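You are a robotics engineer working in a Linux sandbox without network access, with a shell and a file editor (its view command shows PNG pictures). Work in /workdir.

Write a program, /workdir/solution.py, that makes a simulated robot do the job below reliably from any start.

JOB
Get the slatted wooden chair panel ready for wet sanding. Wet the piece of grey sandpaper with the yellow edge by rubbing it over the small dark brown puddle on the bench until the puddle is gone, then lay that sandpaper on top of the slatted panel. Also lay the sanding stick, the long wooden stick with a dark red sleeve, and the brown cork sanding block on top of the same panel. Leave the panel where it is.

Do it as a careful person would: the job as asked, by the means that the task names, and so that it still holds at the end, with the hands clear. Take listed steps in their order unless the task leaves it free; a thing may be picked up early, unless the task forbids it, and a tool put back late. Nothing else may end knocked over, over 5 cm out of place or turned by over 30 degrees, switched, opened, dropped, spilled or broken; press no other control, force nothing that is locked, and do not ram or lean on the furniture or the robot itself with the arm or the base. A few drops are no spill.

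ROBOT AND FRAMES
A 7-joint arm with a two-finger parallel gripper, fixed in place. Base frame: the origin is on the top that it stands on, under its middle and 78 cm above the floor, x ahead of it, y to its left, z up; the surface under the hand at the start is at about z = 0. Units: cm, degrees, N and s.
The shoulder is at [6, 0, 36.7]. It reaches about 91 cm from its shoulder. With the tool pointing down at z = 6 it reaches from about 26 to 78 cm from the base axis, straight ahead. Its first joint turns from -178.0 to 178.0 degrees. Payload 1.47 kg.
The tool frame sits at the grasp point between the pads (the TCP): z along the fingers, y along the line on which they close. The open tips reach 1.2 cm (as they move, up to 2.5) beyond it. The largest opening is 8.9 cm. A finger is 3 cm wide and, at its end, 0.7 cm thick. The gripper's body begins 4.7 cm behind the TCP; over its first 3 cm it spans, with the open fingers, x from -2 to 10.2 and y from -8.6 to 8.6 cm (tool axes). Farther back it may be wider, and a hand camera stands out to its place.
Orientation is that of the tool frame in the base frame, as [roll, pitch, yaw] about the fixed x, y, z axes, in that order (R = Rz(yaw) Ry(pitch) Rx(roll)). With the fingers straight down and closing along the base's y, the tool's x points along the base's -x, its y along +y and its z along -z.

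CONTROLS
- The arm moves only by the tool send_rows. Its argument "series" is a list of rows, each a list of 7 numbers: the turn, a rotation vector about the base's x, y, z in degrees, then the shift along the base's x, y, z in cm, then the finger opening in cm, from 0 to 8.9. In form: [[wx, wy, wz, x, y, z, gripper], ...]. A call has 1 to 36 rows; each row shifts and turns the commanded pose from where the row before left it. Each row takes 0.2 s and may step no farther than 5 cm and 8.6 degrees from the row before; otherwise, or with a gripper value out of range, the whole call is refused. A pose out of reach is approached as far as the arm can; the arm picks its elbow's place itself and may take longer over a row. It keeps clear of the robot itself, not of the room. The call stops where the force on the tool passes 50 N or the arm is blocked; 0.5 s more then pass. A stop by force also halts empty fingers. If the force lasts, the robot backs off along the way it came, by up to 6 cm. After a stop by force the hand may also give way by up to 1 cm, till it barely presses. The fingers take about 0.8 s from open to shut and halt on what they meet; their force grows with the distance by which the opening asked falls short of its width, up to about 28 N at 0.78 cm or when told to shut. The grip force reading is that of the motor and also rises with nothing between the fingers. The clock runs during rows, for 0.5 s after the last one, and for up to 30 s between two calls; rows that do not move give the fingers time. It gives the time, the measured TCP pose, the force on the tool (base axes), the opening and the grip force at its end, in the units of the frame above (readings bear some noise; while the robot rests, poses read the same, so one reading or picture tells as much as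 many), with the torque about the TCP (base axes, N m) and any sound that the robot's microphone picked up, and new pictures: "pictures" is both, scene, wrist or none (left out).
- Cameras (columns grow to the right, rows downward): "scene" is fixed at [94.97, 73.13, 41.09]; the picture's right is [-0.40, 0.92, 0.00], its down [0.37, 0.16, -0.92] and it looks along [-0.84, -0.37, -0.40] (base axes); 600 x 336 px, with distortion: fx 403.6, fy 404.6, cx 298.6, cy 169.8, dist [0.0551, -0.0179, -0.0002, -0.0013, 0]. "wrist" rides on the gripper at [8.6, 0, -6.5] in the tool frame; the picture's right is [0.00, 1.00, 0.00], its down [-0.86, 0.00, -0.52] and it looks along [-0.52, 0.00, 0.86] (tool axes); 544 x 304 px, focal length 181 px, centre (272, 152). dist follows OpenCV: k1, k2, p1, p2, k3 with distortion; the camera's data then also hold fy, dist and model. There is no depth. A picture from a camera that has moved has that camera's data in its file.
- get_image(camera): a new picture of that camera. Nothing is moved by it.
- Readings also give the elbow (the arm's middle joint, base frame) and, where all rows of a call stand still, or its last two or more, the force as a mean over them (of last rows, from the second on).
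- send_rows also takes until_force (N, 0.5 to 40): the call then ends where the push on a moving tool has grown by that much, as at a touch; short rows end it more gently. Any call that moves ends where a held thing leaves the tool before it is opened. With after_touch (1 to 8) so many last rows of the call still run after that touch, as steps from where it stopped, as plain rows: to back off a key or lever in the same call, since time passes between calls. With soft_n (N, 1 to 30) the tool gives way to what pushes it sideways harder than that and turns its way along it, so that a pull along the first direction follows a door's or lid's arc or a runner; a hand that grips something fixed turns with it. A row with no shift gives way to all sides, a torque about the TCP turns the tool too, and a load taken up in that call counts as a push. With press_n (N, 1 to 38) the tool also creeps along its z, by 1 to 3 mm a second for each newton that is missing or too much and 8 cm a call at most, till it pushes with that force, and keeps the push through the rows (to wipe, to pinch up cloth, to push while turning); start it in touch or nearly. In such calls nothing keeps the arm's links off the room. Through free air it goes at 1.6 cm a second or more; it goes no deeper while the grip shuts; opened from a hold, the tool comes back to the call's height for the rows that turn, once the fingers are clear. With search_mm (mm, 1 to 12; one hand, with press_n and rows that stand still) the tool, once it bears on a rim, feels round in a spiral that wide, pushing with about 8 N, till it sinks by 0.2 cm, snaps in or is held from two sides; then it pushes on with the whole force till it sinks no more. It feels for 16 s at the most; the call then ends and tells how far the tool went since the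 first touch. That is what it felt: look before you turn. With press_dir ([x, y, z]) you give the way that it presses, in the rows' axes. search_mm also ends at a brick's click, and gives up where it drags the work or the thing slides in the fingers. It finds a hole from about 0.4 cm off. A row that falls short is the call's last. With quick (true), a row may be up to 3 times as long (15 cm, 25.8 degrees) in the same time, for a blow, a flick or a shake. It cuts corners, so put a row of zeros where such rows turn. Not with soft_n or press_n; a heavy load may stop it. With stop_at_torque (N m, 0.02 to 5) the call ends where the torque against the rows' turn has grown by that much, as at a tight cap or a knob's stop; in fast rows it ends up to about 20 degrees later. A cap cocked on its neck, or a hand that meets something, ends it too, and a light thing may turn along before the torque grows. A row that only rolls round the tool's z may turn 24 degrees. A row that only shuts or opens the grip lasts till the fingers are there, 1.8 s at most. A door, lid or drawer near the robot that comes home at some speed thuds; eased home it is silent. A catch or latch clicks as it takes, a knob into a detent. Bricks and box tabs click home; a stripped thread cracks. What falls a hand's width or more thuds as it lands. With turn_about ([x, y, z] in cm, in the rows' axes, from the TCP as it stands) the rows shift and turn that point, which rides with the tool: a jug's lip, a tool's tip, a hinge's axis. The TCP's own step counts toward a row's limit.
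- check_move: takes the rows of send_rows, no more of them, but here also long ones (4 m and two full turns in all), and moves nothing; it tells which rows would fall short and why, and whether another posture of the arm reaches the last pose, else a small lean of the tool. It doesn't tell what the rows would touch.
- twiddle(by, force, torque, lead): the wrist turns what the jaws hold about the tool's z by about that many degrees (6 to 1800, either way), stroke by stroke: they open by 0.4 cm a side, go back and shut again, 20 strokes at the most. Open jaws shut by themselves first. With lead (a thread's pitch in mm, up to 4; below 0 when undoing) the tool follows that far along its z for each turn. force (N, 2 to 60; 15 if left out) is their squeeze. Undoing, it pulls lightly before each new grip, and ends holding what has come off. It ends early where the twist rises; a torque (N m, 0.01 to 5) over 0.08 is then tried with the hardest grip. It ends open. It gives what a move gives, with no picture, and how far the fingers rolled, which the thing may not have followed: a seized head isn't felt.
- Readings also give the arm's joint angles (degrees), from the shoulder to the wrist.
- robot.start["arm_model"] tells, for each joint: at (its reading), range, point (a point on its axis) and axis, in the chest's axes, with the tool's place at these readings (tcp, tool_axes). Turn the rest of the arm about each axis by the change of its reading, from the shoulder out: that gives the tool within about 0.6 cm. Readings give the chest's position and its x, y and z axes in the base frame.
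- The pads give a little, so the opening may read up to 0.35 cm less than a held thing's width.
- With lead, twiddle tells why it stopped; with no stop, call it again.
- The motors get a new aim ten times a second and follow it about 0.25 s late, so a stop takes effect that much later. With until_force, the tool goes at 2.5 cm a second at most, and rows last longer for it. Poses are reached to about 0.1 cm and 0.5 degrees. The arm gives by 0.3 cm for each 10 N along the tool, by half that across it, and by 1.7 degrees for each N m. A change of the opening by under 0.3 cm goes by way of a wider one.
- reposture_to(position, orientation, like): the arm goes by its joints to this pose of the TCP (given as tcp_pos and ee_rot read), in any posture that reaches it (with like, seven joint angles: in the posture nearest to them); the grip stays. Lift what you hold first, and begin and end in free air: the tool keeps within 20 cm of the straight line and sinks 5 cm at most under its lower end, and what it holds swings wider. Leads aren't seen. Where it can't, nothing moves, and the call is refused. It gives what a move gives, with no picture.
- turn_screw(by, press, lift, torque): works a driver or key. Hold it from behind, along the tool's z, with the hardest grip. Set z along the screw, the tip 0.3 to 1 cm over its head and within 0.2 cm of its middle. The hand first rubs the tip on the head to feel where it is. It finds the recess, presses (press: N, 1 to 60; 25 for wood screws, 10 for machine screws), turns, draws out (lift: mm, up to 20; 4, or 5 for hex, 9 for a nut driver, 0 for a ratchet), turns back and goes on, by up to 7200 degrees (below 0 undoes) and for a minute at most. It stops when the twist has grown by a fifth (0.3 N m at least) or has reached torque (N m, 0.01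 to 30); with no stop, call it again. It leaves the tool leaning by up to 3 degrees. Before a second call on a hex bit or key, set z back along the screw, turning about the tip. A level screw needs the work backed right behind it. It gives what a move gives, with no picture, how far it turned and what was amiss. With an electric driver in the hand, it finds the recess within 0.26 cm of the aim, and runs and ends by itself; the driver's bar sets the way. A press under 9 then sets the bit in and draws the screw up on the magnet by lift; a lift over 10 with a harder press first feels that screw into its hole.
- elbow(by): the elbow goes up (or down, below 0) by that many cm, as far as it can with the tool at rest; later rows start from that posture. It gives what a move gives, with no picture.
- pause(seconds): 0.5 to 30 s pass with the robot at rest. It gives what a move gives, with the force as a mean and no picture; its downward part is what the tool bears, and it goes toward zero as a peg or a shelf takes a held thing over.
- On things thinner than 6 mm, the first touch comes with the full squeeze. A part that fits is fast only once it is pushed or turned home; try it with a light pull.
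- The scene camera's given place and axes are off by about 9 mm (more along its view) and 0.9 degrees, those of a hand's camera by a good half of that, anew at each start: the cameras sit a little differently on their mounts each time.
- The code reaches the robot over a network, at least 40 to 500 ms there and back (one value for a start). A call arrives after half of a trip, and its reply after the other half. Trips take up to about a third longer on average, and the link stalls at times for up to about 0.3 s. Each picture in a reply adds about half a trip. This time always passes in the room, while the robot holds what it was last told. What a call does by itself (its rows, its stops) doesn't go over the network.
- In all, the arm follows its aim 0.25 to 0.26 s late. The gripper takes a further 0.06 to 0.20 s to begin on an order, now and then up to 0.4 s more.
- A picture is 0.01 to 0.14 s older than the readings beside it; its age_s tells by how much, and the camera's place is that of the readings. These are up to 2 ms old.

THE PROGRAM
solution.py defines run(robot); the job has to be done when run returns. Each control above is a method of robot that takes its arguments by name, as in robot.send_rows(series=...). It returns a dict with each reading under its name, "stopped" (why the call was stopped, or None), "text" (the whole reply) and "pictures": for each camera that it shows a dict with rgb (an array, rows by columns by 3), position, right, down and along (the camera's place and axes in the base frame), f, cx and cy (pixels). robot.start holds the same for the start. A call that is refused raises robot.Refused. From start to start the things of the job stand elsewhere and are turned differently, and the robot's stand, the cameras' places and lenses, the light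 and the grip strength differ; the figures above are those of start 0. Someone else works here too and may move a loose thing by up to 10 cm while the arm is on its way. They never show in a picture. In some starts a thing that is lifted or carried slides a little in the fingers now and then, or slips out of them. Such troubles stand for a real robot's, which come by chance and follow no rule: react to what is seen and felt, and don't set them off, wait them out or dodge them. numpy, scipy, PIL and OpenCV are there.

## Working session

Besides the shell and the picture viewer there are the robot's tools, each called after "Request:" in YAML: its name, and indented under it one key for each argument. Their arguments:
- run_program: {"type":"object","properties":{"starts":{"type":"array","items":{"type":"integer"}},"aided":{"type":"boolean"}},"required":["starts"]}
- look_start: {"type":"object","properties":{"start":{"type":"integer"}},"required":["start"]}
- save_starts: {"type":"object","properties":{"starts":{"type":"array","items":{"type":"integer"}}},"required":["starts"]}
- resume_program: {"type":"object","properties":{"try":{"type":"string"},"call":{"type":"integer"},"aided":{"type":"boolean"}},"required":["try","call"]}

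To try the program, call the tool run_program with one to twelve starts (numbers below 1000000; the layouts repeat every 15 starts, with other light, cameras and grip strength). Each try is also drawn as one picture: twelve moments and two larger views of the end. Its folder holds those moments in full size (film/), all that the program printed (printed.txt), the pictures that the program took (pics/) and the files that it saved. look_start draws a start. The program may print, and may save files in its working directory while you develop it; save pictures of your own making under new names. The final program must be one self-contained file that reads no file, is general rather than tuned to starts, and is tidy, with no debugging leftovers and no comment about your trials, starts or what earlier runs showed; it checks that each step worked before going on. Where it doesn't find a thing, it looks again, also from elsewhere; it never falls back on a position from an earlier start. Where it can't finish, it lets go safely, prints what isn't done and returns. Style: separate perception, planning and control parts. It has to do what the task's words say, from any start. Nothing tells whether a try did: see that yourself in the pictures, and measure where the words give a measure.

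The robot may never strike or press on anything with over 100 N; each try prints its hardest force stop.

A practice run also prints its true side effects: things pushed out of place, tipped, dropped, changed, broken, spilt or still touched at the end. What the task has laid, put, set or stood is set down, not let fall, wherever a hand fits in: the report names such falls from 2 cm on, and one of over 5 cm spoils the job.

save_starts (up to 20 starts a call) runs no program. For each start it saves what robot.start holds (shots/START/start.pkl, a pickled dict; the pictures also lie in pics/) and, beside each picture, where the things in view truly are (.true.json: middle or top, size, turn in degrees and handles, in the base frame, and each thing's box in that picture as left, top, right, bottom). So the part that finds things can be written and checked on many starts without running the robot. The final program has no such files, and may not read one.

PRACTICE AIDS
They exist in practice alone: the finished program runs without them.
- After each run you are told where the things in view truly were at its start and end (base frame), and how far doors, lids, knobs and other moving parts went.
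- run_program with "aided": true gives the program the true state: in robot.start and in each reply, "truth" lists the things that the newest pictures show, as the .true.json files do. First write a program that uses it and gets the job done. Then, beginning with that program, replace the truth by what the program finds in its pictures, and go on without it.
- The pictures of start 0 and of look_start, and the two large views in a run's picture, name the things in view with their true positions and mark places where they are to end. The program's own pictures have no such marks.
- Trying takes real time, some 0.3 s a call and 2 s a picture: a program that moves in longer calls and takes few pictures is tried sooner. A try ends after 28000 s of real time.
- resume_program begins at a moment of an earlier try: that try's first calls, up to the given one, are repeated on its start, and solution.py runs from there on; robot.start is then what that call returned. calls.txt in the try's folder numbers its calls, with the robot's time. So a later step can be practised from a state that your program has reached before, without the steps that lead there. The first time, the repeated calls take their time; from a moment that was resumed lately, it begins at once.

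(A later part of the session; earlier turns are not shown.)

View /workdir/tmp/b.png

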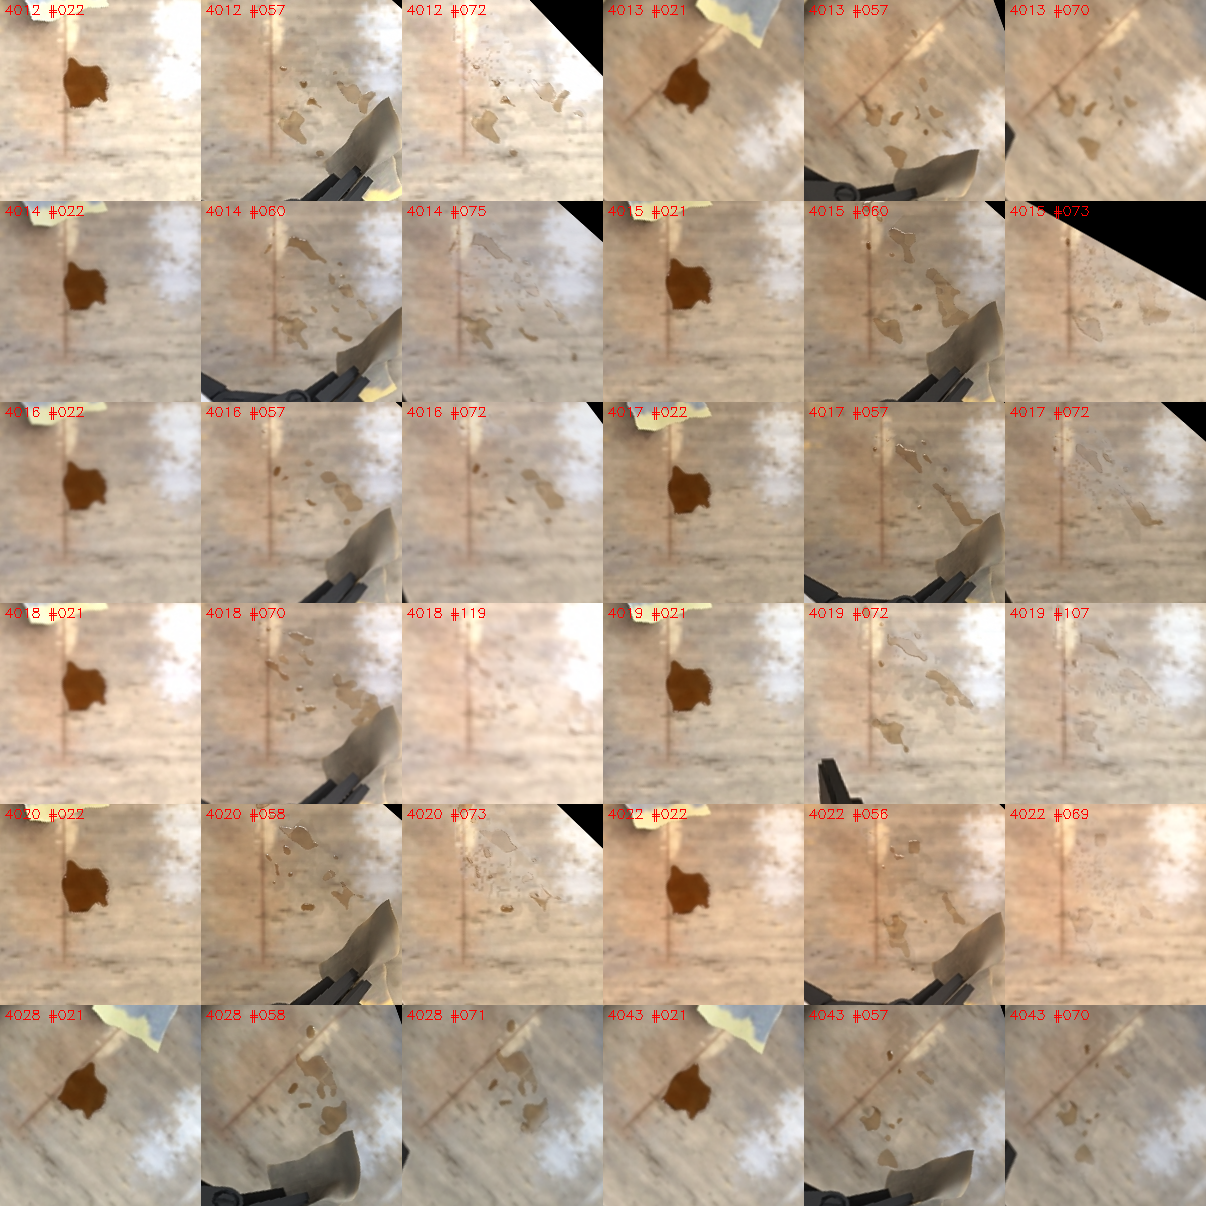

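View /workdir/tmp/a.png

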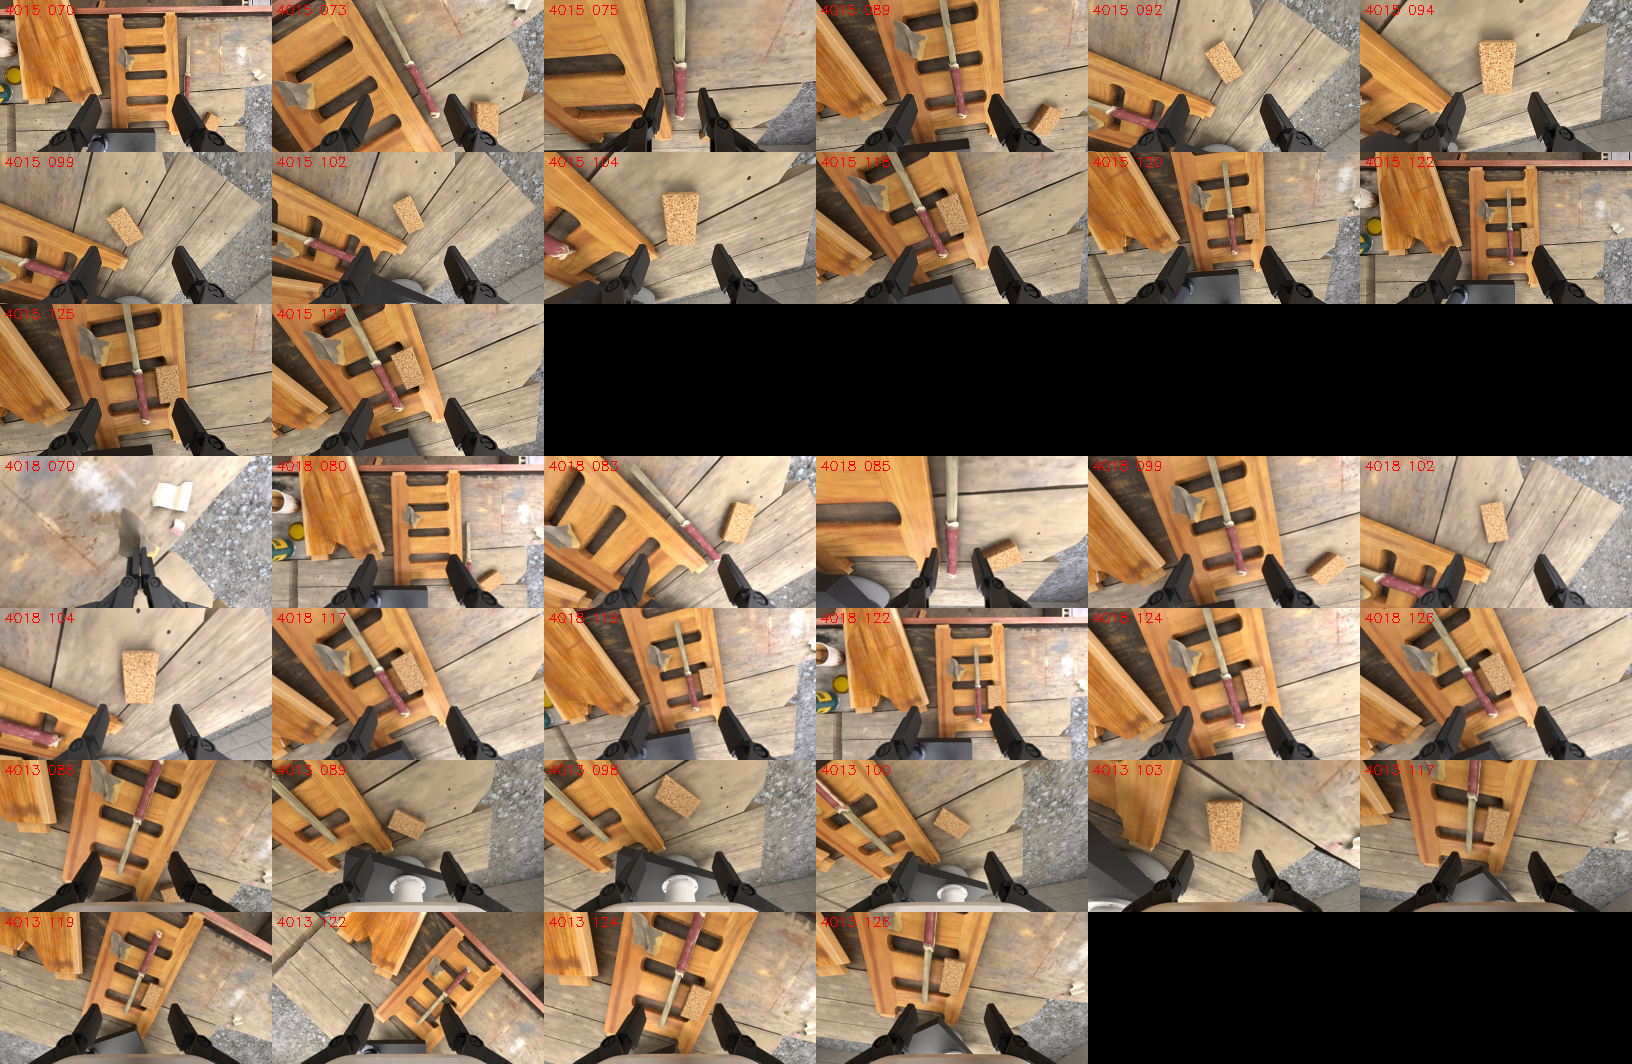

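```bash
cd /workdir && ls runs/058_start4018/pics/*.png | xargs -n1 basename | tr '\n' ' '; echo; awk 'NR>=14 && NR<=60{printf "%s:%s ",$1,$2}' runs/058_start4018/calls.txt; echo; echo; awk 'NR>=14 && NR<=48{printf "%s:%s ",$1,$2}' runs/058_start4019/calls.txt; echo; python3 - <<'E'
import glob,cv2,numpy as np
F=[f for f in sorted(glob.glob('/workdir/runs/058_start4018/pics/*_wrist.png')) if 19<=int(f[-13:-10])<=72]
ims=[]
for f in F:
    im=cv2.imread(f); cv2.putText(im,f[-13:-10],(4,16),0,0.6,(0,0,255),2); ims.append(im)
while len(ims)%3: ims.append(ims[0]*0)
cv2.imwrite('/workdir/tmp/c.png',np.vstack([np.hstack(ims[i:i+3]) for i in range(0,len(ims),3)]))
E
```

```text
000_scene.png 000_wrist.png 004_wrist.png 006_wrist.png 009_wrist.png 011_wrist.png 014_wrist.png 017_wrist.png 019_wrist.png 021_wrist.png 024_wrist.png 026_wrist.png 070_wrist.png 080_wrist.png 083_wrist.png 085_wrist.png 099_wrist.png 102_wrist.png 104_wrist.png 117_wrist.png 119_wrist.png 122_wrist.png 124_wrist.png 126_wrist.png 
14:50.8 15:51.6 16:53.2 17:54.2 18:55.8 19:56.6 20:58.6 21:59.3 22:60.7 23:64.0 24:67.1 25:73.0 26:74.2 27:75.4 28:77.3 29:78.5 30:79.7 31:80.8 32:82.0 33:84.0 34:85.2 35:86.3 36:87.5 37:88.7 38:92.2 39:93.4 40:94.6 41:95.8 42:96.9 43:98.1 44:105.9 45:109.3 46:112.9 47:116.5 48:124.3 49:132.0 50:138.8 51:140.4 52:141.6 53:143.2 54:148.2 55:150.1 56:151.3 57:156.8 58:158.4 59:159.2 60:161.5 

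14:52.8 15:53.6 16:55.3 17:56.0 18:57.5 19:58.2 20:60.1 21:60.9 22:62.3 23:65.6 24:68.4 25:74.3 26:76.0 27:77.9 28:79.9 29:81.1 30:84.7 31:85.9 32:93.7 33:97.0 34:100.6 35:104.2 36:112.0 37:119.8 38:126.6 39:132.5 40:133.7 41:135.4 42:140.7 43:142.6 44:143.7 45:149.3 46:150.9 47:151.7 48:153.8 
```

View /workdir/tmp/c.png

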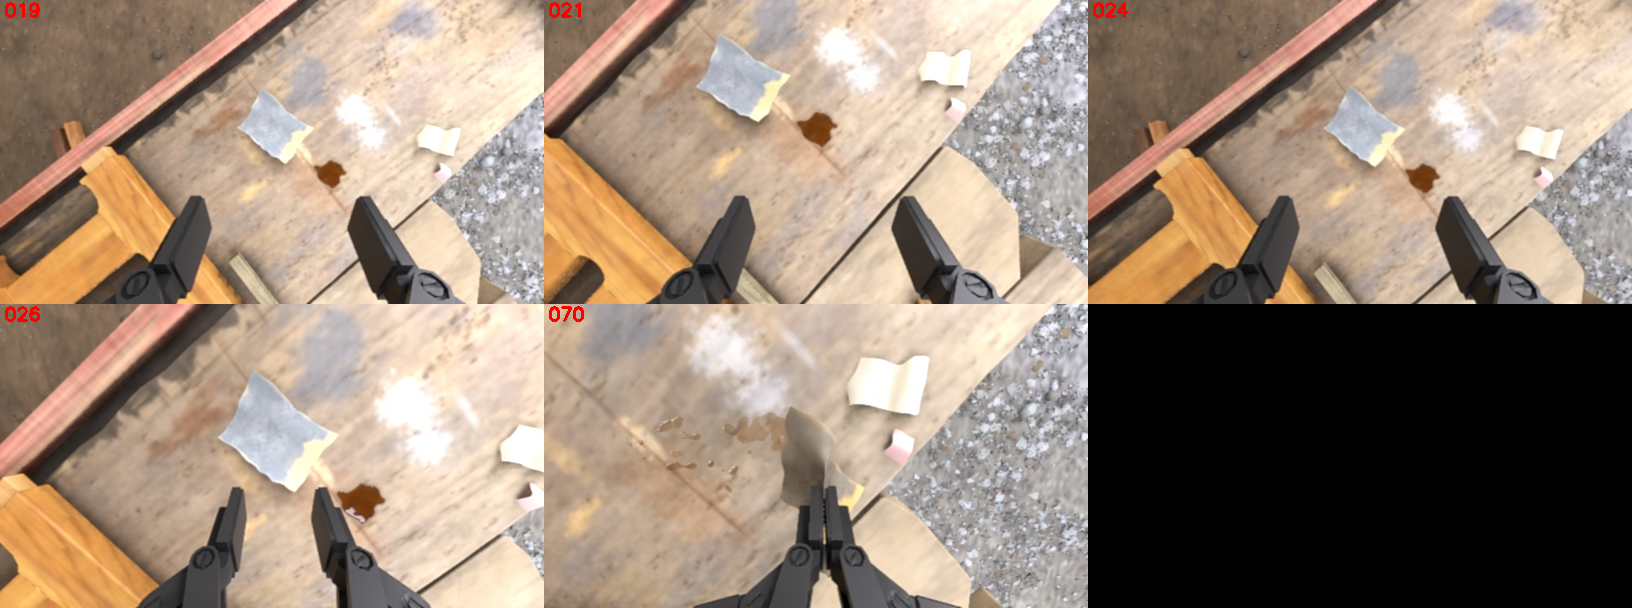

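View /workdir/runs/058_start4018/film.png

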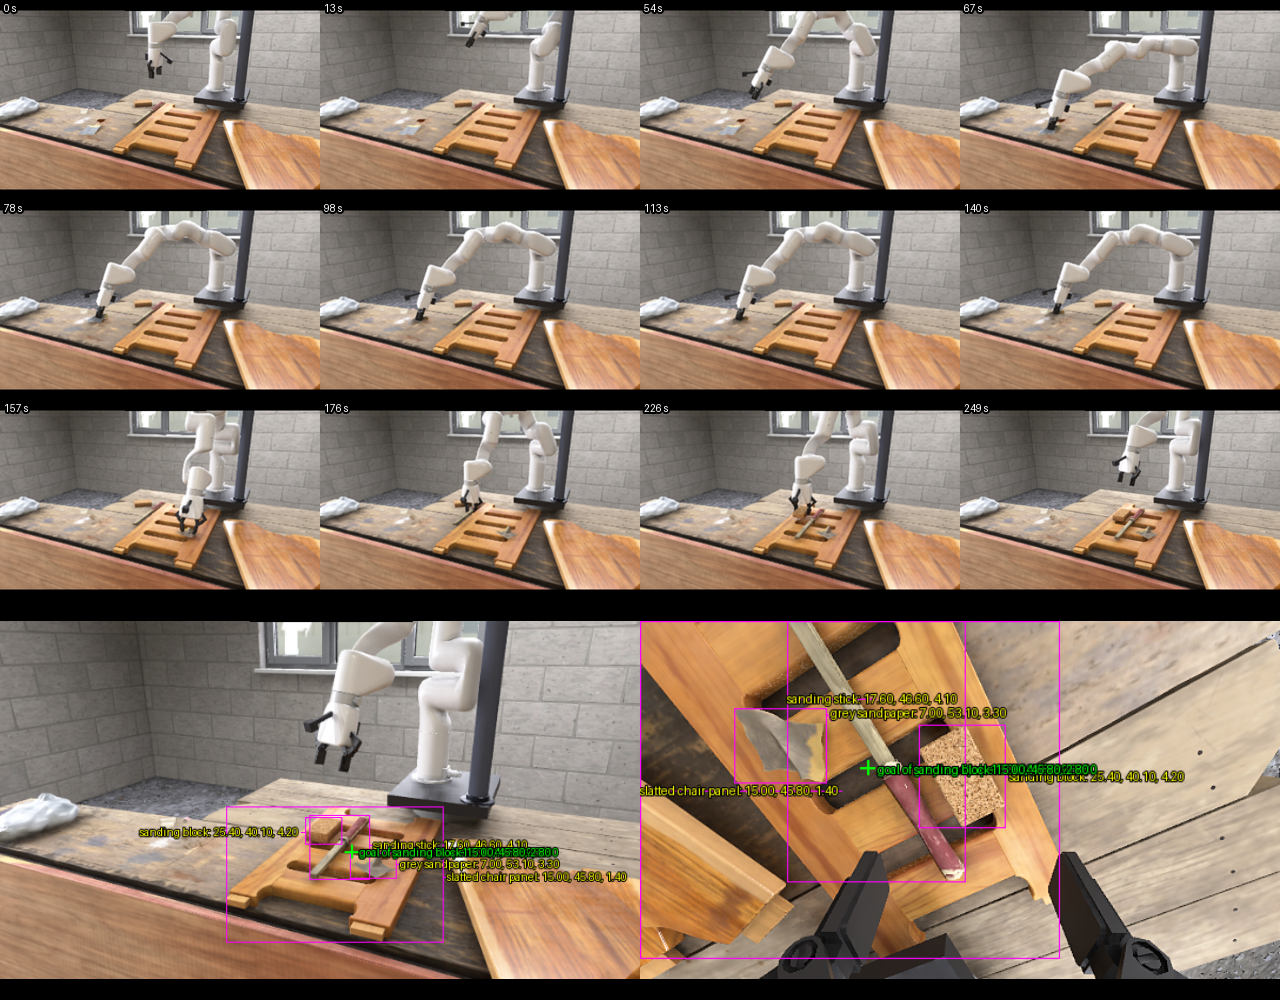

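```bash
cd /workdir && md5sum solution.py final_candidate_2.py && grep -nE "open\(|truth|pickle|imwrite|np\.save|TODO|debug" solution.py; python3 - <<'E'
import ast,re
src=open('/workdir/solution.py').read()
t=ast.parse(src)
names=[n.name for n in ast.walk(t) if isinstance(n,(ast.FunctionDef,ast.ClassDef))]
for n in t.body:
    if isinstance(n,ast.Assign):
        names+=[x.id for x in ast.walk(n.targets[0]) if isinstance(x,ast.Name)]
print('unused:',[n for n in set(names) if len(re.findall(r'\b%s\b'%n,src))<2 and not n.startswith('__')], 'maxcol',max(map(len,src.splitlines())))
E
```

```text
399ee4b42b95f0b8e86c4fe75a67878f  solution.py
399ee4b42b95f0b8e86c4fe75a67878f  final_candidate_2.py
unused: [] maxcol 119
```

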